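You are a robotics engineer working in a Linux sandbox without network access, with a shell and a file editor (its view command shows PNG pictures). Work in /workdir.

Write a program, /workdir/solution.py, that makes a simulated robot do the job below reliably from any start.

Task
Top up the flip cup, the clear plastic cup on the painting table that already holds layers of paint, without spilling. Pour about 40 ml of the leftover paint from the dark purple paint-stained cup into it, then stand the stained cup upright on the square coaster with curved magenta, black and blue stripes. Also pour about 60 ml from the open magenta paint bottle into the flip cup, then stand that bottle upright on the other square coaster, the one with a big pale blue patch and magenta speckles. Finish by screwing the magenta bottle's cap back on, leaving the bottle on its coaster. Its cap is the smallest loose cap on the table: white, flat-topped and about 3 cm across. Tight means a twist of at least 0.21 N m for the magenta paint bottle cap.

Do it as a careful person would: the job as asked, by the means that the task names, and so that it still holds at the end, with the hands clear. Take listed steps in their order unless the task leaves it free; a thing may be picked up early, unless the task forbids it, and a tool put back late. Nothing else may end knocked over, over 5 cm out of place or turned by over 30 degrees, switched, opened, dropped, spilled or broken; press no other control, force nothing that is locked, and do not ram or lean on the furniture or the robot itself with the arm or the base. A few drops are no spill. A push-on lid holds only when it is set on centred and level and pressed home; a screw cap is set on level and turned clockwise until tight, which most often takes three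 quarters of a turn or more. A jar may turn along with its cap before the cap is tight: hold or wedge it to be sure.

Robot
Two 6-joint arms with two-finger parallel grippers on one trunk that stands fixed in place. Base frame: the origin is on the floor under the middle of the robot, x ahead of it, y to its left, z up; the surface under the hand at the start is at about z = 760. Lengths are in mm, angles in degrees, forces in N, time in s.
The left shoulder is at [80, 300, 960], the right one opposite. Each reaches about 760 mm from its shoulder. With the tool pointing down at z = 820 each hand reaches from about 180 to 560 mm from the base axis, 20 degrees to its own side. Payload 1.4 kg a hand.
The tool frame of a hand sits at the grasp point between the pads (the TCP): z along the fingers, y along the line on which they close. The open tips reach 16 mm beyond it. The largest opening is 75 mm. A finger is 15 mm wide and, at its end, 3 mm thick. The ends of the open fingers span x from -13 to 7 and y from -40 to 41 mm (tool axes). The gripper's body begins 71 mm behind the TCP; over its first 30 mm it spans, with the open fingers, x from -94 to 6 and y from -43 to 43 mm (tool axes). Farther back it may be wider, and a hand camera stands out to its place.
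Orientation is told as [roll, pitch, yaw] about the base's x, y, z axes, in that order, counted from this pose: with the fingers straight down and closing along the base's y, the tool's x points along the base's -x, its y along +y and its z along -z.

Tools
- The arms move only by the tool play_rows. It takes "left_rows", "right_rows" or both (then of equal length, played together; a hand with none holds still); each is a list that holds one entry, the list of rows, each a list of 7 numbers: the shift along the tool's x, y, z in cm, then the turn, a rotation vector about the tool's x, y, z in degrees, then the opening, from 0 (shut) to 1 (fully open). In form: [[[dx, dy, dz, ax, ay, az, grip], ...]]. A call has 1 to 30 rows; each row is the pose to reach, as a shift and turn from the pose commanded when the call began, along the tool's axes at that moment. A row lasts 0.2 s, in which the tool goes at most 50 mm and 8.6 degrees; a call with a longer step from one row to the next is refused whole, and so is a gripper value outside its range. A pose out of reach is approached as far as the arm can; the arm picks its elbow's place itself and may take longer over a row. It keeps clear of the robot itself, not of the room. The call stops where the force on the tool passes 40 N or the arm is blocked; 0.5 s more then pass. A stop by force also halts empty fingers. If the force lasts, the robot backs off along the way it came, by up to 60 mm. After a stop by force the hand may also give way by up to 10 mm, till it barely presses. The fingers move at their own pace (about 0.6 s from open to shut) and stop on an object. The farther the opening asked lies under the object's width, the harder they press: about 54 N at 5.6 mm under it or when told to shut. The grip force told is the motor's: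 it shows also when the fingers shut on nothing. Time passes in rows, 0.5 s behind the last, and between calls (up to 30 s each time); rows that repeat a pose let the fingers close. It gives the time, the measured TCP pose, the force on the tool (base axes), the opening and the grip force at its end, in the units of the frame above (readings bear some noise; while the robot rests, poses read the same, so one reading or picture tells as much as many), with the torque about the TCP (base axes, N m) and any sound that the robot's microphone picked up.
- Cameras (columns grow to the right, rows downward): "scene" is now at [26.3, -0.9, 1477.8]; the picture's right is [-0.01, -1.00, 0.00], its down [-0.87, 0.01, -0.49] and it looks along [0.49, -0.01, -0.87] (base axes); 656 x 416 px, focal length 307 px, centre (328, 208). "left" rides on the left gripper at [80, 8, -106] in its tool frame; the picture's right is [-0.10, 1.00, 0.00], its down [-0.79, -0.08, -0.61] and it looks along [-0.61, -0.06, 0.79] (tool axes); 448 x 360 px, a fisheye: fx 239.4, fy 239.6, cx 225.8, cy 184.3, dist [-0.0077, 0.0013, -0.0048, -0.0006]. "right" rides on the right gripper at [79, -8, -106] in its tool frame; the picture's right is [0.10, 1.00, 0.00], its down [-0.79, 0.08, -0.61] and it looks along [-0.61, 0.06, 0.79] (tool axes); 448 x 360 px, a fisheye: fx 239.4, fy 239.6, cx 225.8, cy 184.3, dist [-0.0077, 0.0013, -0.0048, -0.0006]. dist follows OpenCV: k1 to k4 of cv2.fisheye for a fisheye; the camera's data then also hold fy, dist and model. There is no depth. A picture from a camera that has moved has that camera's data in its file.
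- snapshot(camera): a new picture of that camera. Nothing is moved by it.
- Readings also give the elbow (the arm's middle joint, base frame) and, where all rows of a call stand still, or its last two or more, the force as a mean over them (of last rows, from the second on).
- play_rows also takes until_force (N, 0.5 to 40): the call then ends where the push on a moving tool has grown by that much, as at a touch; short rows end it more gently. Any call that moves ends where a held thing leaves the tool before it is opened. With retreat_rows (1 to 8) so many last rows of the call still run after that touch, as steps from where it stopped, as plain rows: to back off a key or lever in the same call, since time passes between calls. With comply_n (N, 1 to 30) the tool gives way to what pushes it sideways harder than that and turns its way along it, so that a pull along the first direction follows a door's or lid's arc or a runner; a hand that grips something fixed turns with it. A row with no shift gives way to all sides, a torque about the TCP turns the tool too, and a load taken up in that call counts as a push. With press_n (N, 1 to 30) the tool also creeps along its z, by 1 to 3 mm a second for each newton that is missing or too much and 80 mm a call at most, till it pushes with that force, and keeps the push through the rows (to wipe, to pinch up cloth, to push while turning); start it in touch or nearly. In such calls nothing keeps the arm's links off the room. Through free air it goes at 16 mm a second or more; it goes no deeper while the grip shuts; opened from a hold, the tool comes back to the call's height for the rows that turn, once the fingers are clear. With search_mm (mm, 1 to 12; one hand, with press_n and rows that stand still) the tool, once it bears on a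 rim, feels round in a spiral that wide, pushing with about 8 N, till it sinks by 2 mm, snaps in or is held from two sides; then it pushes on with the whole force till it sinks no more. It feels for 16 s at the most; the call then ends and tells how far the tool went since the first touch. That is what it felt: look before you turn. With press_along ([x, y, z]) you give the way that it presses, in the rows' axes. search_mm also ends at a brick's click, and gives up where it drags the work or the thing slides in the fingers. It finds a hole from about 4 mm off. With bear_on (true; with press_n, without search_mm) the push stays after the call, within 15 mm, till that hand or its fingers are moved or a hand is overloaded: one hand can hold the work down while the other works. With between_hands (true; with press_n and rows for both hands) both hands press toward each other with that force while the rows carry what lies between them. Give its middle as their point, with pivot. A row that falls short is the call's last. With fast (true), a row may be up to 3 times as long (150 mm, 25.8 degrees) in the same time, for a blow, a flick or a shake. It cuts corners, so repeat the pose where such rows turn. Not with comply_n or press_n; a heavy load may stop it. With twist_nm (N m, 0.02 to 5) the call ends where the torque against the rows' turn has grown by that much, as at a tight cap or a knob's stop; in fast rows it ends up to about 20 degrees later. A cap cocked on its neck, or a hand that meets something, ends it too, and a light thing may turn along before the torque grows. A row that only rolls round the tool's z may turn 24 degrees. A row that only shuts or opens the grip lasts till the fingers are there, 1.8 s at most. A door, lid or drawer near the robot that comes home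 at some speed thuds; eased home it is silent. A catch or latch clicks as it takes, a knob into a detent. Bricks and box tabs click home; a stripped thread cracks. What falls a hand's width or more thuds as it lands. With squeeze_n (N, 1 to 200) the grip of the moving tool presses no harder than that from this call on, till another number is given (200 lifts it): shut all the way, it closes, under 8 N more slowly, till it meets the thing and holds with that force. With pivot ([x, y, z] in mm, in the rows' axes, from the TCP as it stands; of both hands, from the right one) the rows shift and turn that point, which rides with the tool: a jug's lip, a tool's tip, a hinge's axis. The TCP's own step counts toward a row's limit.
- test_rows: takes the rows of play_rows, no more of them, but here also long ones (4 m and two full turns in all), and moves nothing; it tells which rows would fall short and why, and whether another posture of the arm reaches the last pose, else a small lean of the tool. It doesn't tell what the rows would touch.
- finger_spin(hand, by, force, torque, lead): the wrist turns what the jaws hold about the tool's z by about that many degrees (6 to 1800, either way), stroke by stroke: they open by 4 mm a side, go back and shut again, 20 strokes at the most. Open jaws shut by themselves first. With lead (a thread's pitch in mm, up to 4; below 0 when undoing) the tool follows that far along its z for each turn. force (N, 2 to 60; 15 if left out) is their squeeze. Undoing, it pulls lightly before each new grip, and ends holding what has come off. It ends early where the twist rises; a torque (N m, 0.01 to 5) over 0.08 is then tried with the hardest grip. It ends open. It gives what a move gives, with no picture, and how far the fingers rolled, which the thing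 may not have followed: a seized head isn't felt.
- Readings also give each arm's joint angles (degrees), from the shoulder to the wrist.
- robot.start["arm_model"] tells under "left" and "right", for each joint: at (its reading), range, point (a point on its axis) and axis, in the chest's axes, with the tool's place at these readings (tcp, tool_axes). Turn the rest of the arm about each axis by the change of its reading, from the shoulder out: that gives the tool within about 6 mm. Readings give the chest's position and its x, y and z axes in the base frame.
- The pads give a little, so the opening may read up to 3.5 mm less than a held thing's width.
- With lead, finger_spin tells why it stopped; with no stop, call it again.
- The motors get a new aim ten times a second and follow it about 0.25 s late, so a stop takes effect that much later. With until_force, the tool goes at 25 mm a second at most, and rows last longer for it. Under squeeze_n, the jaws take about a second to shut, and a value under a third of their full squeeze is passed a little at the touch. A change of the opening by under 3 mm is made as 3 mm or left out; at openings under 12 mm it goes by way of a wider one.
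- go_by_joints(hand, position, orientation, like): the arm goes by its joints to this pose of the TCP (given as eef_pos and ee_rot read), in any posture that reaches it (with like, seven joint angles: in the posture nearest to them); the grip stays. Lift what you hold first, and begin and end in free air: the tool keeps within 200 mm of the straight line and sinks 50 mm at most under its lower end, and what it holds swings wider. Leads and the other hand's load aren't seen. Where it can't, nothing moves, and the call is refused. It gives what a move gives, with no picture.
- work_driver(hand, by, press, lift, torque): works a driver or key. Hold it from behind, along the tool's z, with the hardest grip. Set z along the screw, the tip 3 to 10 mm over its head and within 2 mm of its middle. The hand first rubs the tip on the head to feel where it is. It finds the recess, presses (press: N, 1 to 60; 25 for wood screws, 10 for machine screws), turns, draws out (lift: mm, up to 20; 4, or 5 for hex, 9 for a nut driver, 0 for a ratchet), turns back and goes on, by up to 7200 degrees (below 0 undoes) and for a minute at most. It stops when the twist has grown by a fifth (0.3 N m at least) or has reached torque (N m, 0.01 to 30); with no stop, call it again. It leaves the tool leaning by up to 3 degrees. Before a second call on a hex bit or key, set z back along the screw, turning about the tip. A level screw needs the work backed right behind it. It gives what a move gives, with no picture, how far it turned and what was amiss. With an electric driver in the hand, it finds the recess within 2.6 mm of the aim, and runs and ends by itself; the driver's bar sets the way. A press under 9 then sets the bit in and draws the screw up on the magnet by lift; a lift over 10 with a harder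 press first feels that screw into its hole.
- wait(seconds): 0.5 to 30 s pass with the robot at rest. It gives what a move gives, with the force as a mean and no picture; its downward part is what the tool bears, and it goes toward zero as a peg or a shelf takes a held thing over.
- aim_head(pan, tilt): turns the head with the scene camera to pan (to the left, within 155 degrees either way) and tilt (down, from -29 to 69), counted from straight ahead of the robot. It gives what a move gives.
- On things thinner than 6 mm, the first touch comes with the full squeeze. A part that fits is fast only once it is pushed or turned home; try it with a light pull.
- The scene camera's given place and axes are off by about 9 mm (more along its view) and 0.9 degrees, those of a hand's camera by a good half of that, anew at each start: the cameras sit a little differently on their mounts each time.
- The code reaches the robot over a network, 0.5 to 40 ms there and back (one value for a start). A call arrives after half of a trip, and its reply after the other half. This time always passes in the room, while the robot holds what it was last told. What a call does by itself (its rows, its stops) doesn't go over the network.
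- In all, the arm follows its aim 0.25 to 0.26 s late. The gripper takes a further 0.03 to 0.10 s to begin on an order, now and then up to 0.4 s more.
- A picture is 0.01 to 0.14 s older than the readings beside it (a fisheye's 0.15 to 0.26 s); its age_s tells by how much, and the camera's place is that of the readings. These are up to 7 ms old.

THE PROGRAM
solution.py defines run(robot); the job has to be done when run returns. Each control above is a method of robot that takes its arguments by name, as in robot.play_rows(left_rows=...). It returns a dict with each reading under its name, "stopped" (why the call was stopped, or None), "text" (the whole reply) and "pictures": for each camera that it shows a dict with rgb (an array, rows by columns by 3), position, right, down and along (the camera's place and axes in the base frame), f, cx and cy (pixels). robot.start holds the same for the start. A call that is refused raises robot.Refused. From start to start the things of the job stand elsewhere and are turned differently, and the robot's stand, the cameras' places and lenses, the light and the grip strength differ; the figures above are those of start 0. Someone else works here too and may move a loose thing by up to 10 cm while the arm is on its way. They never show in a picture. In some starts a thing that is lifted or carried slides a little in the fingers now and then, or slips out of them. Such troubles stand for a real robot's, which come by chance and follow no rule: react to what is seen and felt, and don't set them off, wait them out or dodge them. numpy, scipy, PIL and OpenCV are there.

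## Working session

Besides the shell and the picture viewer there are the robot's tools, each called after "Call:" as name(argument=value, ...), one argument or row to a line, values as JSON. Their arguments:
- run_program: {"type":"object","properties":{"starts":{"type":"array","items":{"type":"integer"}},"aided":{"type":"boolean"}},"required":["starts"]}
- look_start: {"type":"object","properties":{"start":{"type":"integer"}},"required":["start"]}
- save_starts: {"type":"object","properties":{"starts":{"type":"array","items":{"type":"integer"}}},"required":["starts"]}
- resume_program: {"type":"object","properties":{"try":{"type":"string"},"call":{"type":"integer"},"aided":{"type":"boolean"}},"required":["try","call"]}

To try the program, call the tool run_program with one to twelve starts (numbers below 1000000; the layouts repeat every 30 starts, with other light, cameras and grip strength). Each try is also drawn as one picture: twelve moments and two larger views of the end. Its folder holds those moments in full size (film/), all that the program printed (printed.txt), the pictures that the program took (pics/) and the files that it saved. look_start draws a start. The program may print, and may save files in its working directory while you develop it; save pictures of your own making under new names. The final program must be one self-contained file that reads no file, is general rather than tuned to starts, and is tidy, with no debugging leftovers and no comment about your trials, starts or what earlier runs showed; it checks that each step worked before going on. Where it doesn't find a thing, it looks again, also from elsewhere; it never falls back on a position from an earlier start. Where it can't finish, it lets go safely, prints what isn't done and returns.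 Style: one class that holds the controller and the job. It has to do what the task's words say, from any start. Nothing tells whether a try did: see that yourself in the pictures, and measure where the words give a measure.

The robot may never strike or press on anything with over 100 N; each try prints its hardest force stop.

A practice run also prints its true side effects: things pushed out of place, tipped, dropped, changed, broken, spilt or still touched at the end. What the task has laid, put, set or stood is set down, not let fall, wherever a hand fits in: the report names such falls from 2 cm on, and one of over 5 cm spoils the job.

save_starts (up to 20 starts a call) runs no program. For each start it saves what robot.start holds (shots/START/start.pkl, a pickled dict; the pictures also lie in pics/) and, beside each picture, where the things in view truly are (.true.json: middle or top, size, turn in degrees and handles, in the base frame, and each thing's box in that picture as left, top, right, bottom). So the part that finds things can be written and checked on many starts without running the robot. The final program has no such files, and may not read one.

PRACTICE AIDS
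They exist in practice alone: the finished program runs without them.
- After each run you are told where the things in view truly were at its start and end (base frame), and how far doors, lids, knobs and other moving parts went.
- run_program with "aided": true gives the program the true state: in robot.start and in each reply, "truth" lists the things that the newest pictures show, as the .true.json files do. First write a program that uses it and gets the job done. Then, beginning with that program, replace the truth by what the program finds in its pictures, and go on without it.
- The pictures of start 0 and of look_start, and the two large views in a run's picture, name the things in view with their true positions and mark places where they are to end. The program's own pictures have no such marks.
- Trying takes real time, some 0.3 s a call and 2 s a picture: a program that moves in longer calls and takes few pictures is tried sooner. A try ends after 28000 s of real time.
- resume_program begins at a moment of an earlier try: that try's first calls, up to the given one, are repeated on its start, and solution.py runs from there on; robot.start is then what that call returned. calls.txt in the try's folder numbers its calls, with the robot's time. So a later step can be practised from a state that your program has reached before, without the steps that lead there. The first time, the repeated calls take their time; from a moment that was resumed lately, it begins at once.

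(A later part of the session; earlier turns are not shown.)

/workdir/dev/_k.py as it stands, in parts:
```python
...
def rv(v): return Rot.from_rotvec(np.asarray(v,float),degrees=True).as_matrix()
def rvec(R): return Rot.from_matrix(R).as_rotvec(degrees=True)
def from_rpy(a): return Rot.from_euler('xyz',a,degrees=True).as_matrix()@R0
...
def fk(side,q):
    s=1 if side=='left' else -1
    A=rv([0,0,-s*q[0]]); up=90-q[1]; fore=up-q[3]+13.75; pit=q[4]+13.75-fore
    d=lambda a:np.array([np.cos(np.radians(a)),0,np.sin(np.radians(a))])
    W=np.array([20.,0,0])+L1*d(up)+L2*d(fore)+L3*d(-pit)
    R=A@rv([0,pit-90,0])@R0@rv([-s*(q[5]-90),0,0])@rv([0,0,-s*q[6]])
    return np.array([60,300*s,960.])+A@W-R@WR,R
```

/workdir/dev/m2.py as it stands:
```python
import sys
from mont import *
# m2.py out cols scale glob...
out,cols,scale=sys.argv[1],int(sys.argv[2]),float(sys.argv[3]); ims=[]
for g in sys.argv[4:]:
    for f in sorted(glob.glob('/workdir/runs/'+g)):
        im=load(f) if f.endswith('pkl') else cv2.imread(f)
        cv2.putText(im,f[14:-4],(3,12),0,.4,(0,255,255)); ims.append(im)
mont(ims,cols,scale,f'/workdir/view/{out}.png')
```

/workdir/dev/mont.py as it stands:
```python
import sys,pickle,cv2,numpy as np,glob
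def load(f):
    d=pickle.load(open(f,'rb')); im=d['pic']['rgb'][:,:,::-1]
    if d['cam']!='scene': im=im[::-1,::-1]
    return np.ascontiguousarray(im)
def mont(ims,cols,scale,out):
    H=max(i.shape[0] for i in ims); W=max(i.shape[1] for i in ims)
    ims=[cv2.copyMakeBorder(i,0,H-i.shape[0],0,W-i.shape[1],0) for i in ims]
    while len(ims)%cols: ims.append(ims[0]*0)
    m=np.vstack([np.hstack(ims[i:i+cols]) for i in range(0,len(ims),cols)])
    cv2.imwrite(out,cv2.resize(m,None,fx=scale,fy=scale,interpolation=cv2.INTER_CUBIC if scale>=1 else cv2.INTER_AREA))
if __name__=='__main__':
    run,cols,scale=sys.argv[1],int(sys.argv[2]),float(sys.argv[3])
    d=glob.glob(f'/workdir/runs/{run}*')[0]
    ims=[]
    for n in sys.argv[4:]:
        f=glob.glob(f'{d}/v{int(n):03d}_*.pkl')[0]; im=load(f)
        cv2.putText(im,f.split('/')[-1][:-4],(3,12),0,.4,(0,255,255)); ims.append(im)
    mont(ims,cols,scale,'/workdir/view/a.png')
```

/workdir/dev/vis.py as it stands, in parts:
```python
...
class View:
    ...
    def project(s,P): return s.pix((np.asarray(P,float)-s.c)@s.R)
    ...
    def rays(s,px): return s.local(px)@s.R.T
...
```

View /workdir/view/a.png

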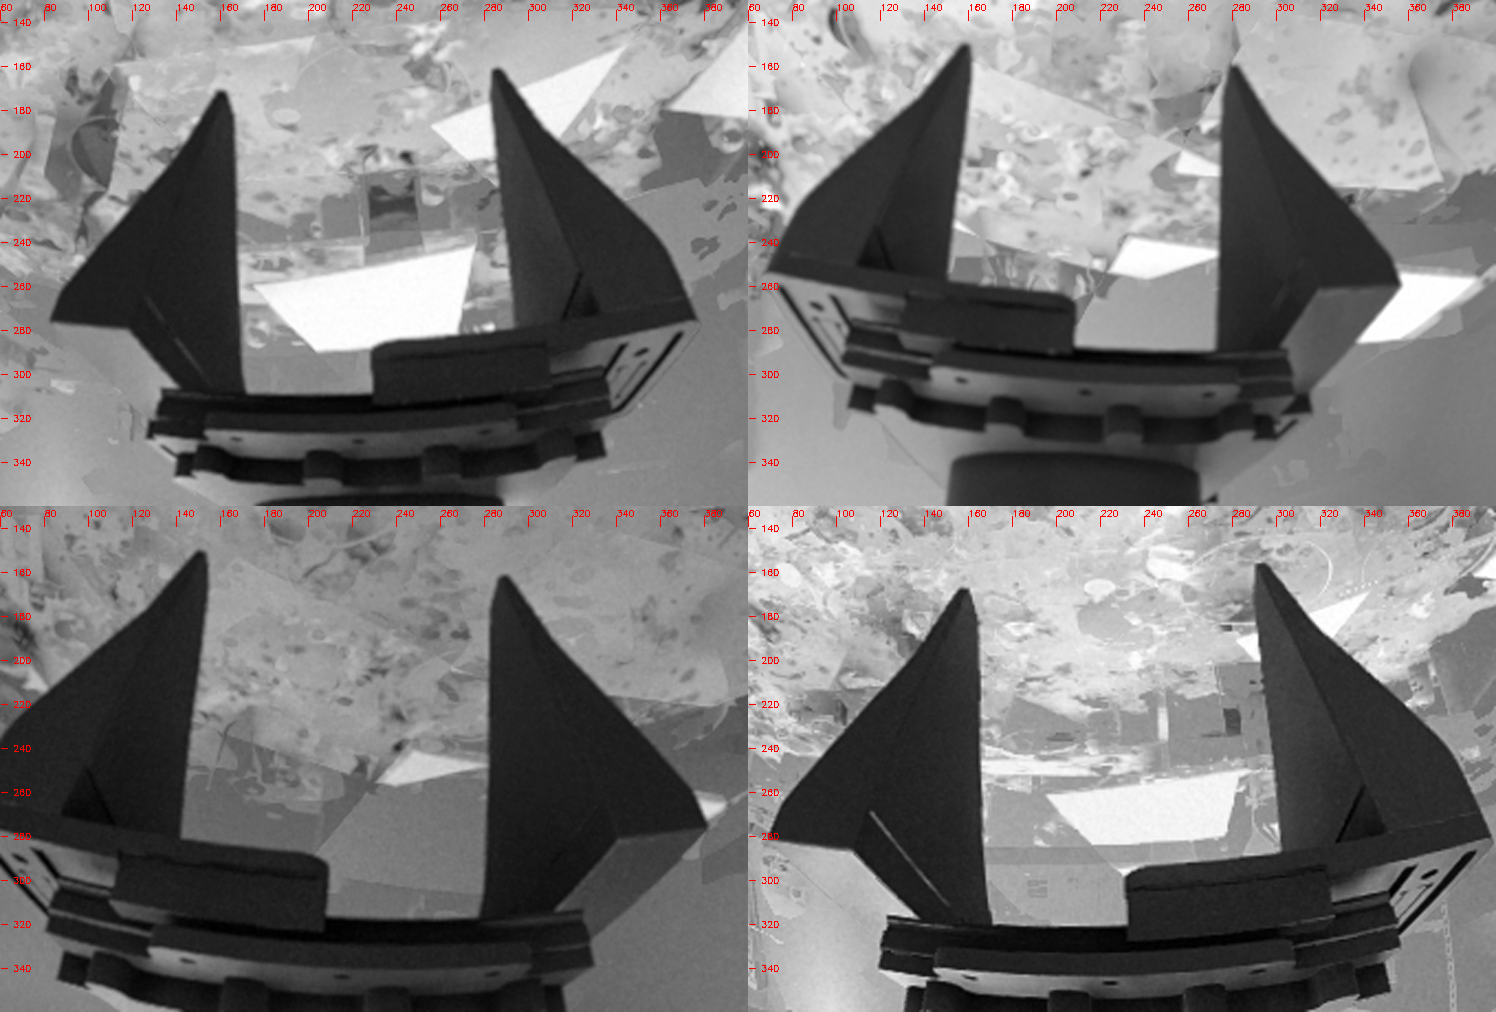

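```bash
cd /workdir/dev; cat > t14.py <<'E'
from t10 import *
D=pickle.load(open('ba.pkl','rb'))
def gn(res,x,n=4):
    for _ in range(n):
        r=res(x); J=np.array([(res(x+d)-r)/1e-3 for d in np.eye(len(x))*1e-3]).T
        x=x-np.linalg.lstsq(J,r,rcond=None)[0]
    res(x); return x
C=[]
for st in(1,2,3,4):
  for h in('left','right'):
    L=[pickle.load(open(f,'rb')) for f in sorted(glob.glob(f'/workdir/runs/012_start{st}/v*{h}*.pkl'))]
    g=np.sort(np.array([d['pic']['rgb'] for d in L[:6]]).astype(np.float32).mean(-1),0)[-2]
    v=View(L[0]['pic']); p=np.array(L[0]['read'][h+'_eef_pos']); B=from_rpy(L[0]['read'][h+'_ee_rot']); v.c=v.c0=B.T@(v.c-p); v.R=v.R0=B.T@v.R
    lo=np.percentile(g[170:260,100:350],10); hi=np.percentile(g[130:200,100:350],60); m=cv2.resize(g,None,fx=4,fy=4,interpolation=cv2.INTER_CUBIC)<(lo+hi)/2*.9
    m[:4*130]=0; m[4*262:]=0
    n,lab,stt,_=cv2.connectedComponentsWithStats(m.astype(np.uint8)); ids=np.argsort(-stt[1:,4])[:2]+1; ids=sorted(ids,key=lambda i:stt[i,0])
    v.tips=[];v.E=[]
    for i in ids:
        ys,xs=np.nonzero(lab==i); y0=ys.min(); v.tips.append([(xs[ys<y0+3].mean()-1.5)/4,(y0-2)/4])
        rows=np.arange(y0+16,min(4*250,y0+400),16); v.E.append([np.array([((f(xs[ys==r])+e-1.5)/4,(r-1.5)/4) for r in rows]) for f,e in((np.min,-.5),(np.max,.5))])
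    C.append(v); print(st,h,v.c.round(1),np.round(v.tips,1).ravel(),L[0]['read'][h+'_gripper_width'])
Z=np.array([-50,-40,-30,-20,-10,0,8,16.])
def res(x):
    r=[]
    for k,v in enumerate(C):
        y=x[16+6*k:22+6*k]; v.c=v.c0+y[:3]; v.R=rv(y[3:])@v.R0; r+=[y[:3]/4,y[3:]/.4]
        for s,t,E in zip((-1,1),v.tips,v.E):
            r.append((v.project([7,s*39,16])-t)/.7)
            o,i=E if s<0 else E[::-1]
            d=v.rays(o); P=v.c+d*((7-v.c[0])/d[:,:1]); r.append((s*P[:,1]-np.interp(P[:,2],Z,x[:8]))/.4*(P[:,2]>-50))
            d=v.rays(i); P=v.c+d*((s*37.5-v.c[1])/d[:,1:2]); 
            zz=np.linspace(16,-80,100); Q=v.project(np.c_[x[8]+x[9]*(zz-16)+x[10]*(zz-16)**2/100,zz*0+s*37.5,zz]); r.append((np.interp(i[:,1],Q[:,1],Q[:,0])-i[:,0])*(i[:,1]>Q[0,1])/.7)
    return np.concatenate(r+[x[11:16]])
x=gn(res,np.r_[np.linspace(60,41,8),-8,1,0,[0]*5,np.zeros(48)],8); print(x[:11]); print(x[16:].reshape(-1,6)); print(res(x).std())
E
python3 t14.py
```

```text
1 left [  78.7    8.3 -105.8] [160.2 171.  285.6 160.8] 75.0
1 right [  80.5   -7.8 -107.5] [169.3 156.  292.7 166.2] 75.0
2 left [  79.5    8.5 -105.9] [163.2 165.  293.9 154.5] 75.1
2 right [  80.3   -8.3 -106.9] [158.1 149.8 280.3 159.5] 75.1
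3 left [  80.3    7.9 -106.1] [169.4 168.8 292.5 159.5] 75.0
3 right [  78.9   -8.7 -106.5] [150.3 150.  289.1 161.2] 75.0
4 left [  80.5    7.6 -106.2] [157.5 167.  293.5 155.8] 75.1
4 right [  78.5   -8.2 -106.7] [148.8 150.  283.1 159.5] 75.1
[60.31 57.   52.61 48.24 44.18 42.49 40.72 39.57 -5.02  0.97  0.66]
[[ 6.56  1.01  2.66 -0.32 -0.09 -0.01]
 [ 2.24 -4.11 -0.3  -0.12  0.53 -0.07]
 [-1.67 -3.34  3.17  0.25  0.82 -0.68]
 [ 1.9   4.08 -3.14 -0.09 -0.13 -0.08]
 [ 5.78 -5.01 -1.85 -0.22  0.23 -0.78]
 [-7.06  4.54 10.66 -0.11  0.68  0.03]
 [-3.32 -1.17 11.56 -0.31 -0.53 -0.45]
 [-3.12  5.8   7.49 -0.29  0.05  0.07]]
1.1985552678237672
```

```bash
cd /workdir/dev; python3 - <<'E'
import re
s=open('t14.py').read()
s=s.replace("Z=np.array([-50","""BA=np.array([[5.6,.6,-1.8],[4,-3.2,-4.3],[.2,-.3,-3.3],[3.1,5.1,-5.7],[5.2,-2.8,-3.9],[-7.7,3.3,5.2],[-3.6,1,4.3],[-3.4,5.2,2.8]])+[0,0,1]
Z=np.array([-50""").replace("r+=[y[:3]/4,y[3:]/.4]","r+=[(y[:3]-BA[k])/2,y[3:]/.4]").replace("[7,s*39,16]","[7+x[11],s*(39+x[12]),16+x[13]]").replace("[x[11:16]]","[x[11:16]/[5,5,5,1,1]]").replace("x[:11]","x[:14]")
s=s.replace("d=v.rays(o); P=v.c+d*((7-v.c[0])/d[:,:1])","d=v.rays(o); P=v.c+d*((7+x[14]*5-v.c[0])/d[:,:1])").replace("x[:14]","x[:15]").replace("print(st,h,v.c","0 and print(st,h,v.c")
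s+="\nr=res(x); print(np.sqrt((r**2).mean()), np.percentile(abs(r),[50,90,99]))"
open('t14.py','w').write(s)
E
python3 t14.py
```

```text
[54.16 49.9  45.58 41.22 39.43 37.3  36.25 31.48 -2.83  1.    0.65  1.03 -0.99 -3.92  1.07]
[[ 6.49 -1.42  0.29 -0.94 -0.12 -0.6 ]
 [ 2.7  -1.3  -2.57  0.67  0.37  0.51]
 [-1.78 -3.63  1.16  0.1   0.93 -0.63]
 [ 2.11  5.69 -4.98  0.31 -0.26  0.34]
 [ 5.55 -5.18 -3.83 -0.31  0.18 -0.75]
 [-6.53  5.89  8.94  0.27  0.56  0.4 ]
 [-3.34 -1.22  9.25 -0.48 -0.48 -0.21]
 [-2.82  6.49  5.71 -0.07 -0.04  0.21]]
1.1035289811090203
1.1035889722353813 [0.32 1.14 2.67]
```

```bash
cd /workdir/dev; sed -i 's/7+x\[14\]\*5-/7-/; s/x\[11:16\]\/\[5,5,5,1,1\]/x[11:16]\/[.01,5,5,1,1]/; s/BA\[k\])\/2/BA[k])\/1.2/' t14.py; python3 t14.py
cat > t15.py <<'E'
import pickle,glob,cv2,numpy as np
for f in sorted(glob.glob('/workdir/runs/00[5-9]*/v*.pkl')): print(f[14:17],f.split('/')[-1][1:-4],end='; ')
E
python3 t15.py
```

```text
[56.84 52.45 48.13 43.45 41.49 39.22 38.11 35.63  0.65  1.31  1.17 -0.   -1.77 -8.9  -0.  ]
[[ 5.01  0.   -1.38 -0.56 -0.63 -0.26]
 [ 1.11 -2.97 -4.37  0.22 -0.12  0.14]
 [-3.59 -2.54 -0.96  0.43  0.54 -0.38]
 [ 0.53  5.05 -7.    0.16 -0.69  0.18]
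 [ 4.17 -4.4  -5.46 -0.13 -0.35 -0.55]
 [-8.58  4.82  6.65  0.    0.23  0.06]
 [-4.89 -0.74  7.19 -0.24 -1.01 -0.23]
 [-4.68  6.1   3.55 -0.19 -0.42  0.13]]
1.2086584414807533
1.2101147456215944 [0.43 1.27 3.18]
005 000_right_flip; 005 001_left_p76; 005 002_right_p76; 005 003_left_p76; 005 004_right_p76; 005 005_left_p80; 005 006_right_p80; 005 007_left_p80; 005 008_right_p80; 005 009_left_p83; 005 010_right_p83; 005 011_left_p83; 005 012_right_p83; 005 013_left_p86; 005 014_right_p86; 005 015_left_p86; 005 016_right_p86; 005 017_left_p90; 005 018_right_p90; 005 019_left_p90; 005 020_right_p90; 005 021_left_p95; 005 022_right_p95; 005 023_left_p95; 005 024_right_p95; 005 025_left_back; 005 026_right_back; 005 027_left_back; 005 028_right_back; 005 029_left_back; 005 030_right_back; 005 031_scene_back; 005 032_right_flip; 005 033_right_flip; 006 000_left_pl; 006 001_scene_pl; 006 002_scene_pl; 006 003_left_flip; 006 004_right_pre; 006 005_right_at; 006 006_scene_at; 006 007_right_shut; 006 008_right_up; 006 009_scene_up; 007 000_left_flip; 007 001_left_p65; 007 002_left_p65; 007 003_left_p72; 007 004_left_p72; 007 005_left_p76; 007 006_left_p76; 007 007_left_p80; 007 008_left_p80; 007 009_left_p83; 007 010_left_p83; 007 011_left_p86; 007 012_left_p86; 007 013_left_p89; 007 014_left_p89; 007 015_left_p92; 007 016_left_p92; 007 017_scene_p; 007 018_right_p; 007 019_left_back; 007 020_left_back; 007 021_left_back; 008 000_left_flip; 008 001_left_p65; 008 002_left_p65; 008 003_left_p76; 008 004_left_p76; 008 005_left_p82; 008 006_left_p82; 008 007_left_p85; 008 008_left_p85; 008 009_left_p88; 008 010_left_p88; 008 011_left_p91; 008 012_left_p91; 008 013_left_p94; 008 014_left_p94; 008 015_left_p97; 008 016_left_p97; 008 017_scene_p; 008 018_right_p; 008 019_left_back; 008 020_left_back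; 008 021_left_back; 009 000_scene_pl; 009 001_scene_pl; 009 002_scene_pl; 009 003_right_cap; 009 004_right_cap; 009 005_right_cap; 009 006_right_cap; 009 007_right_cap; 009 008_left_hold; 009 009_left_hold; 009 010_left_hold; 009 011_scene_hold; 
```

```bash
cd /workdir/dev; python3 m2.py a 4 .9 '005*/v013*' '006*/v000*' '006*/v004*' '006*/v008*' '008*/v018*' '009*/v003*' '009*/v005*' '009*/v007*' '009*/v010*' '010*/v00[35]*right*' '011*/v015*' '005*/v033*'
```

```text
(no output)
```

View /workdir/view/a.png

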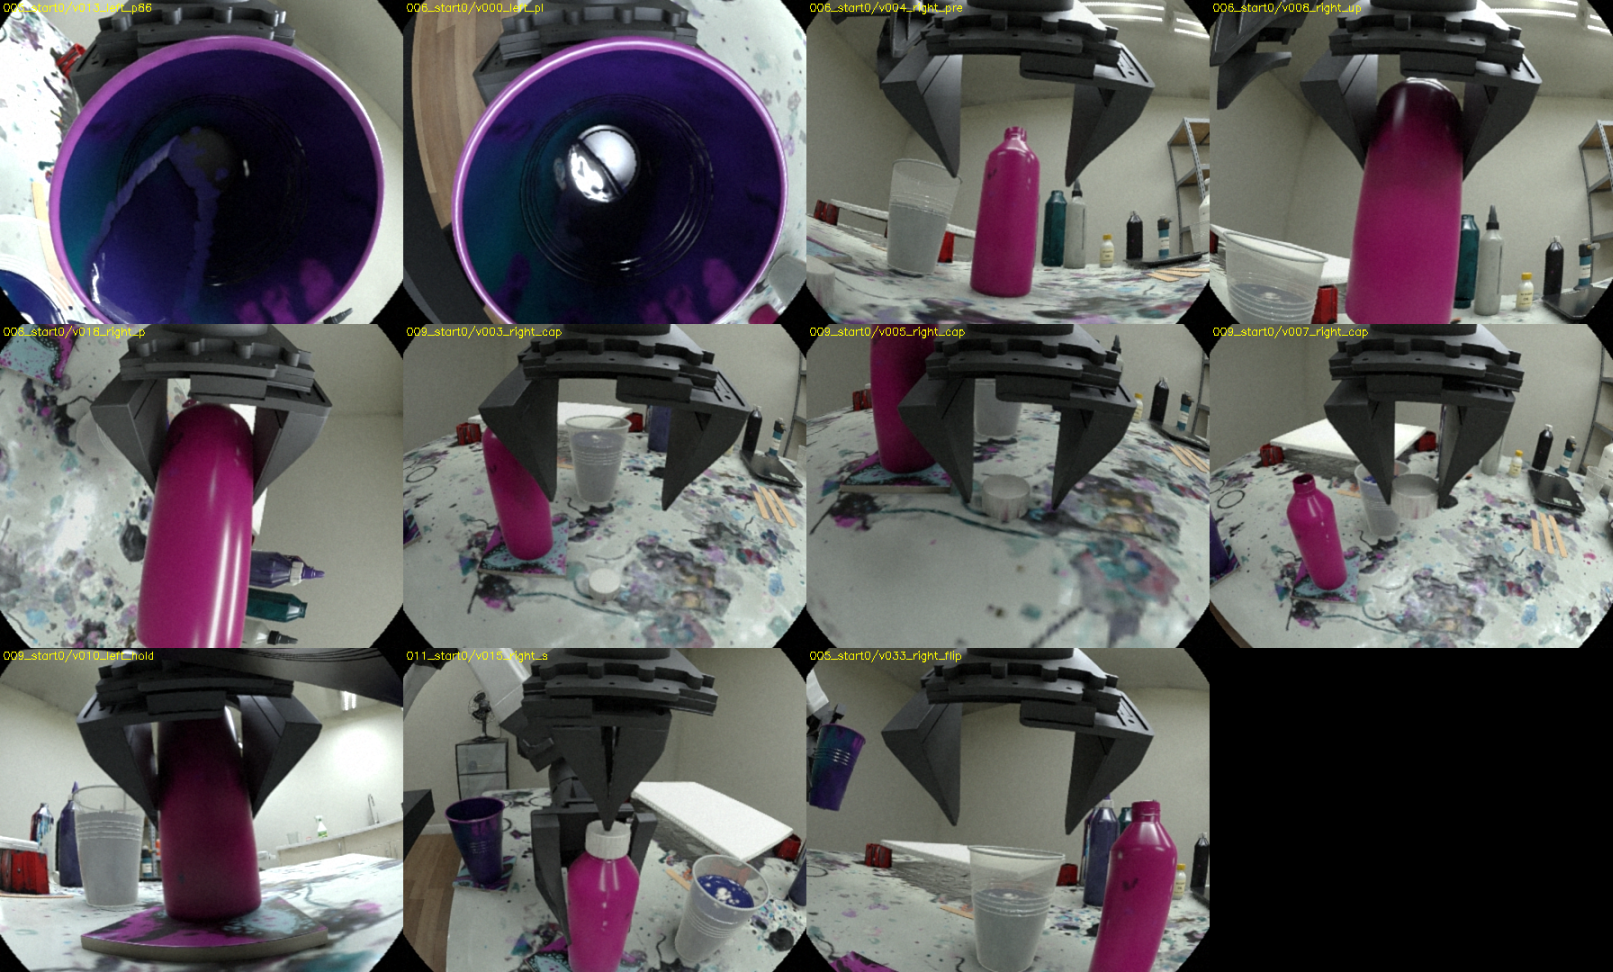

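```bash
cd /workdir/dev; cat > c2.py <<'E'
import sys
from mont import *
# c2.py out cols scale w h  glob:x,y ...
out,cols,sc,w,h=sys.argv[1],int(sys.argv[2]),float(sys.argv[3]),int(sys.argv[4]),int(sys.argv[5]); ims=[]
for a in sys.argv[6:]:
    g,c=a.split(':'); x,y=map(int,c.split(','))
    for f in sorted(glob.glob('/workdir/runs/'+g)):
        im=load(f) if f.endswith('pkl') else cv2.imread(f)
        im=cv2.resize(cv2.getRectSubPix(im,(w,h),(x-.5,y-.5)),None,fx=sc,fy=sc,interpolation=cv2.INTER_CUBIC)
        cv2.putText(im,f[14:-4],(3,12),0,.4,(0,0,255)); ims.append(im)
mont(ims,cols,1,f'/workdir/view/{out}.png')
E
python3 c2.py b 4 3.2 120 150 '005*/v033*:232,275' '006*/v004*:130,240' '009*/v003*:215,150' '011*/v015*:360,285' '009*/v010*:120,220' '005*/v032*:224,250' '005*/v018*:224,250' '008*/v014*:224,250'
```

```text
(no output)
```

View /workdir/view/b.png

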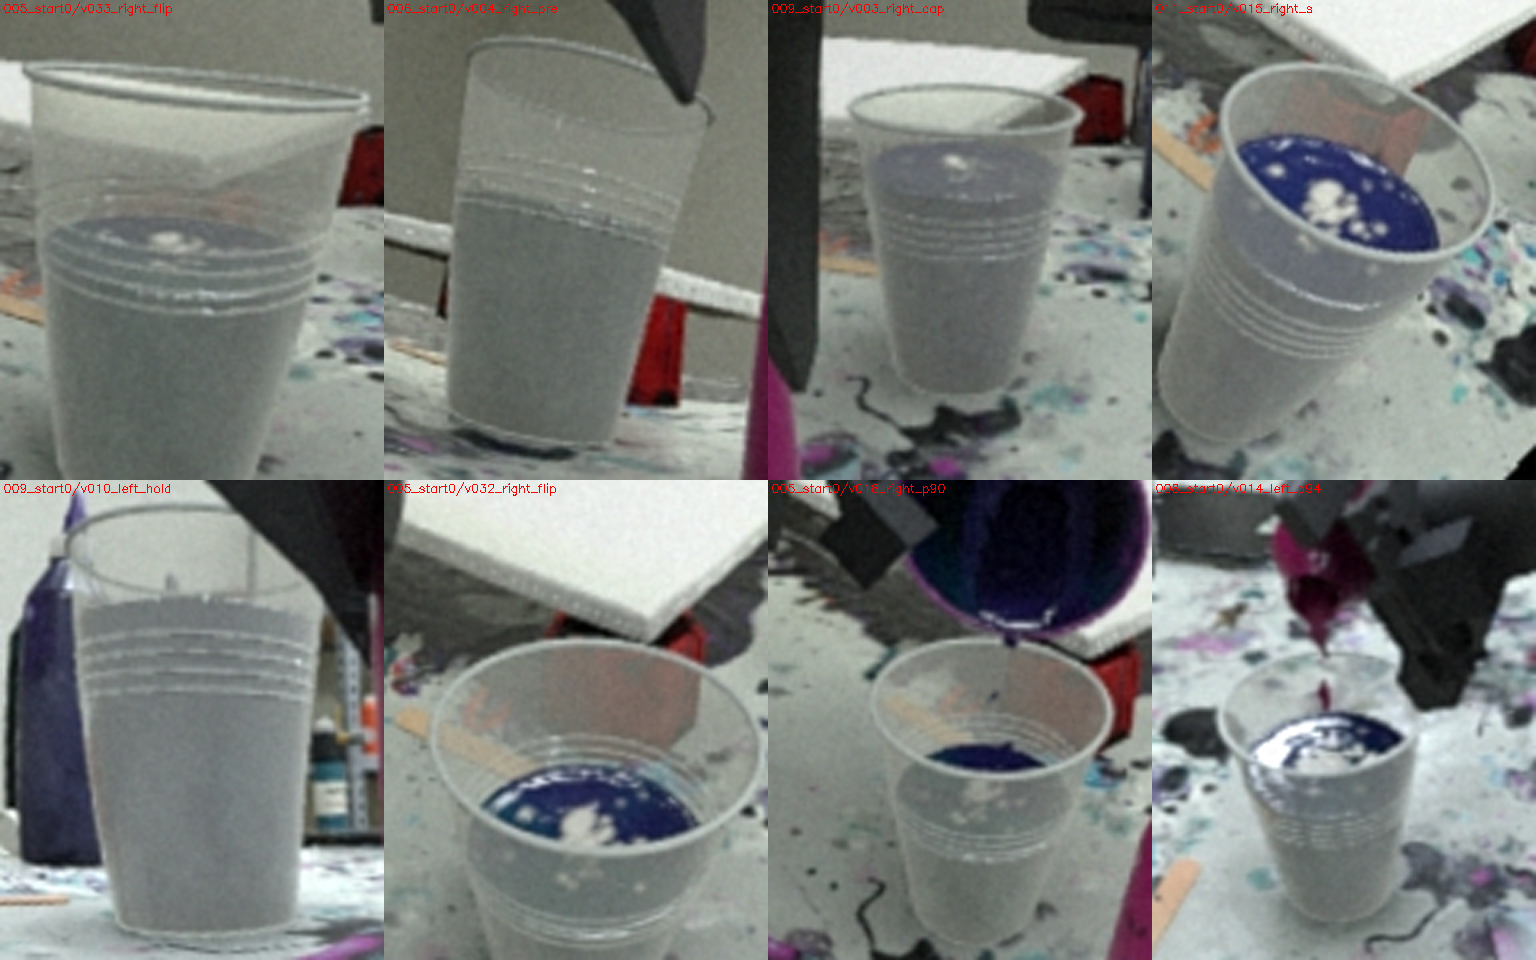

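```bash
cd /workdir/dev; cat > t16.py <<'E'
from t10 import *
for st,h in((1,'left'),(4,'right')):
  for f in sorted(glob.glob(f'/workdir/runs/012_start{st}/v*{h}*.pkl'))[:7]:
    d=pickle.load(open(f,'rb')); v=View(d['pic']); p=np.array(d['read'][h+'_eef_pos']); B=from_rpy(d['read'][h+'_ee_rot'])
    a,A=fk(h,np.array(d['read'][h+'_joint angles']))
    print(B.T@(v.c-p),rvec(B.T@v.R),'fk-read',a-p,rvec(A@B.T),'cam in fk',A.T@(v.c-a),rvec(A.T@v.R))
print({k:v for k,v in d['pic'].items() if k!='rgb'}); print(d['read']['text'])
E
python3 t16.py
```

```text
[  78.73    8.32 -105.8 ] [-28.38 -31.41  91.76] fk-read [-0.23  0.35 -0.22] [0.09 0.08 0.04] cam in fk [  78.61    8.17 -105.86] [-28.37 -31.54  91.74]
[  78.82    8.68 -105.9 ] [-28.37 -31.4   91.83] fk-read [-0.14  0.21 -0.27] [0.02 0.09 0.04] cam in fk [  78.79    8.57 -106.02] [-28.43 -31.48  91.85]
[  79.09    8.42 -105.6 ] [-28.41 -31.42  91.72] fk-read [ 0.19 -0.22  0.44] [-0.02 -0.11  0.06] cam in fk [  79.31    8.69 -105.42] [-28.28 -31.4   91.76]
[  78.84    8.32 -105.89] [-28.35 -31.47  91.72] fk-read [-0.11  0.12 -0.27] [-0.01  0.05 -0.01] cam in fk [  78.7     8.17 -106.02] [-28.4  -31.49  91.72]
[  80.06    8.78 -106.03] [-28.52 -31.48  91.75] fk-read [ 0.12 -0.09  0.08] [-0.01 -0.04  0.08] cam in fk [  80.14    8.88 -106.02] [-28.44 -31.53  91.79]
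[  78.95    7.01 -106.44] [-28.35 -31.31  91.8 ] fk-read [-0.15 -0.14  0.23] [-0.02 -0.06  0.08] cam in fk [  78.75    6.69 -106.34] [-28.44 -31.27  91.84]
[  78.66    7.08 -106.87] [-28.3  -31.29  91.82] fk-read [-0.13 -0.35 -0.33] [-0.09  0.1   0.03] cam in fk [  78.85    7.19 -107.22] [-28.35 -31.42  91.87]
[  78.55   -8.22 -106.75] [-30.68 -27.78  81.13] fk-read [ 0.23 -0.05 -0.29] [ 0.04 -0.04 -0.01] cam in fk [  78.64   -8.13 -107.13] [-30.62 -27.76  81.1 ]
[  78.62   -8.69 -107.1 ] [-30.71 -27.8   81.13] fk-read [ 0.02 -0.01 -0.27] [-0.03  0.05 -0.04] cam in fk [  78.7    -8.77 -107.29] [-30.77 -27.82  81.09]
[  78.95   -8.82 -106.82] [-30.63 -27.75  81.05] fk-read [-0.17  0.11 -0.66] [-0.05  0.08  0.05] cam in fk [  78.82   -8.91 -107.27] [-30.68 -27.85  81.07]
[  78.23   -8.22 -106.7 ] [-30.61 -27.74  81.16] fk-read [ 0.13 -0.05  0.52] [ 0.03 -0.01 -0.02] cam in fk [  78.58   -8.19 -106.33] [-30.6  -27.73  81.12]
[  79.76   -8.67 -106.99] [-30.57 -27.81  81.  ] fk-read [-0.19  0.04 -0.51] [0.   0.07 0.04] cam in fk [  79.61   -8.68 -107.45] [-30.51 -27.89  81.  ]
[  79.83   -6.76 -107.07] [-30.61 -27.67  81.04] fk-read [0.11 0.55 0.03] [-0.01 -0.    0.07] cam in fk [  79.41   -6.81 -107.47] [-30.63 -27.64  81.11]
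[  79.32   -6.87 -107.28] [-30.61 -27.61  81.09] fk-read [0.28 0.33 0.27] [ 0.06 -0.1  -0.02] cam in fk [  79.02   -6.94 -107.25] [-30.56 -27.72  81.13]
{'position': array([ 383.4, -179.9, 1117.6]), 'right': array([0.97, 0.23, 0.06]), 'down': array([ 0.24, -0.95, -0.18]), 'along': array([ 0.02,  0.19, -0.98]), 'f': 239.4, 'cx': 225.8, 'cy': 184.3, 'fy': 239.6, 'dist': array([-0.01,  0.  , -0.  , -0.  ]), 'model': 'fisheye', 'age_s': 0.18}
taken
```

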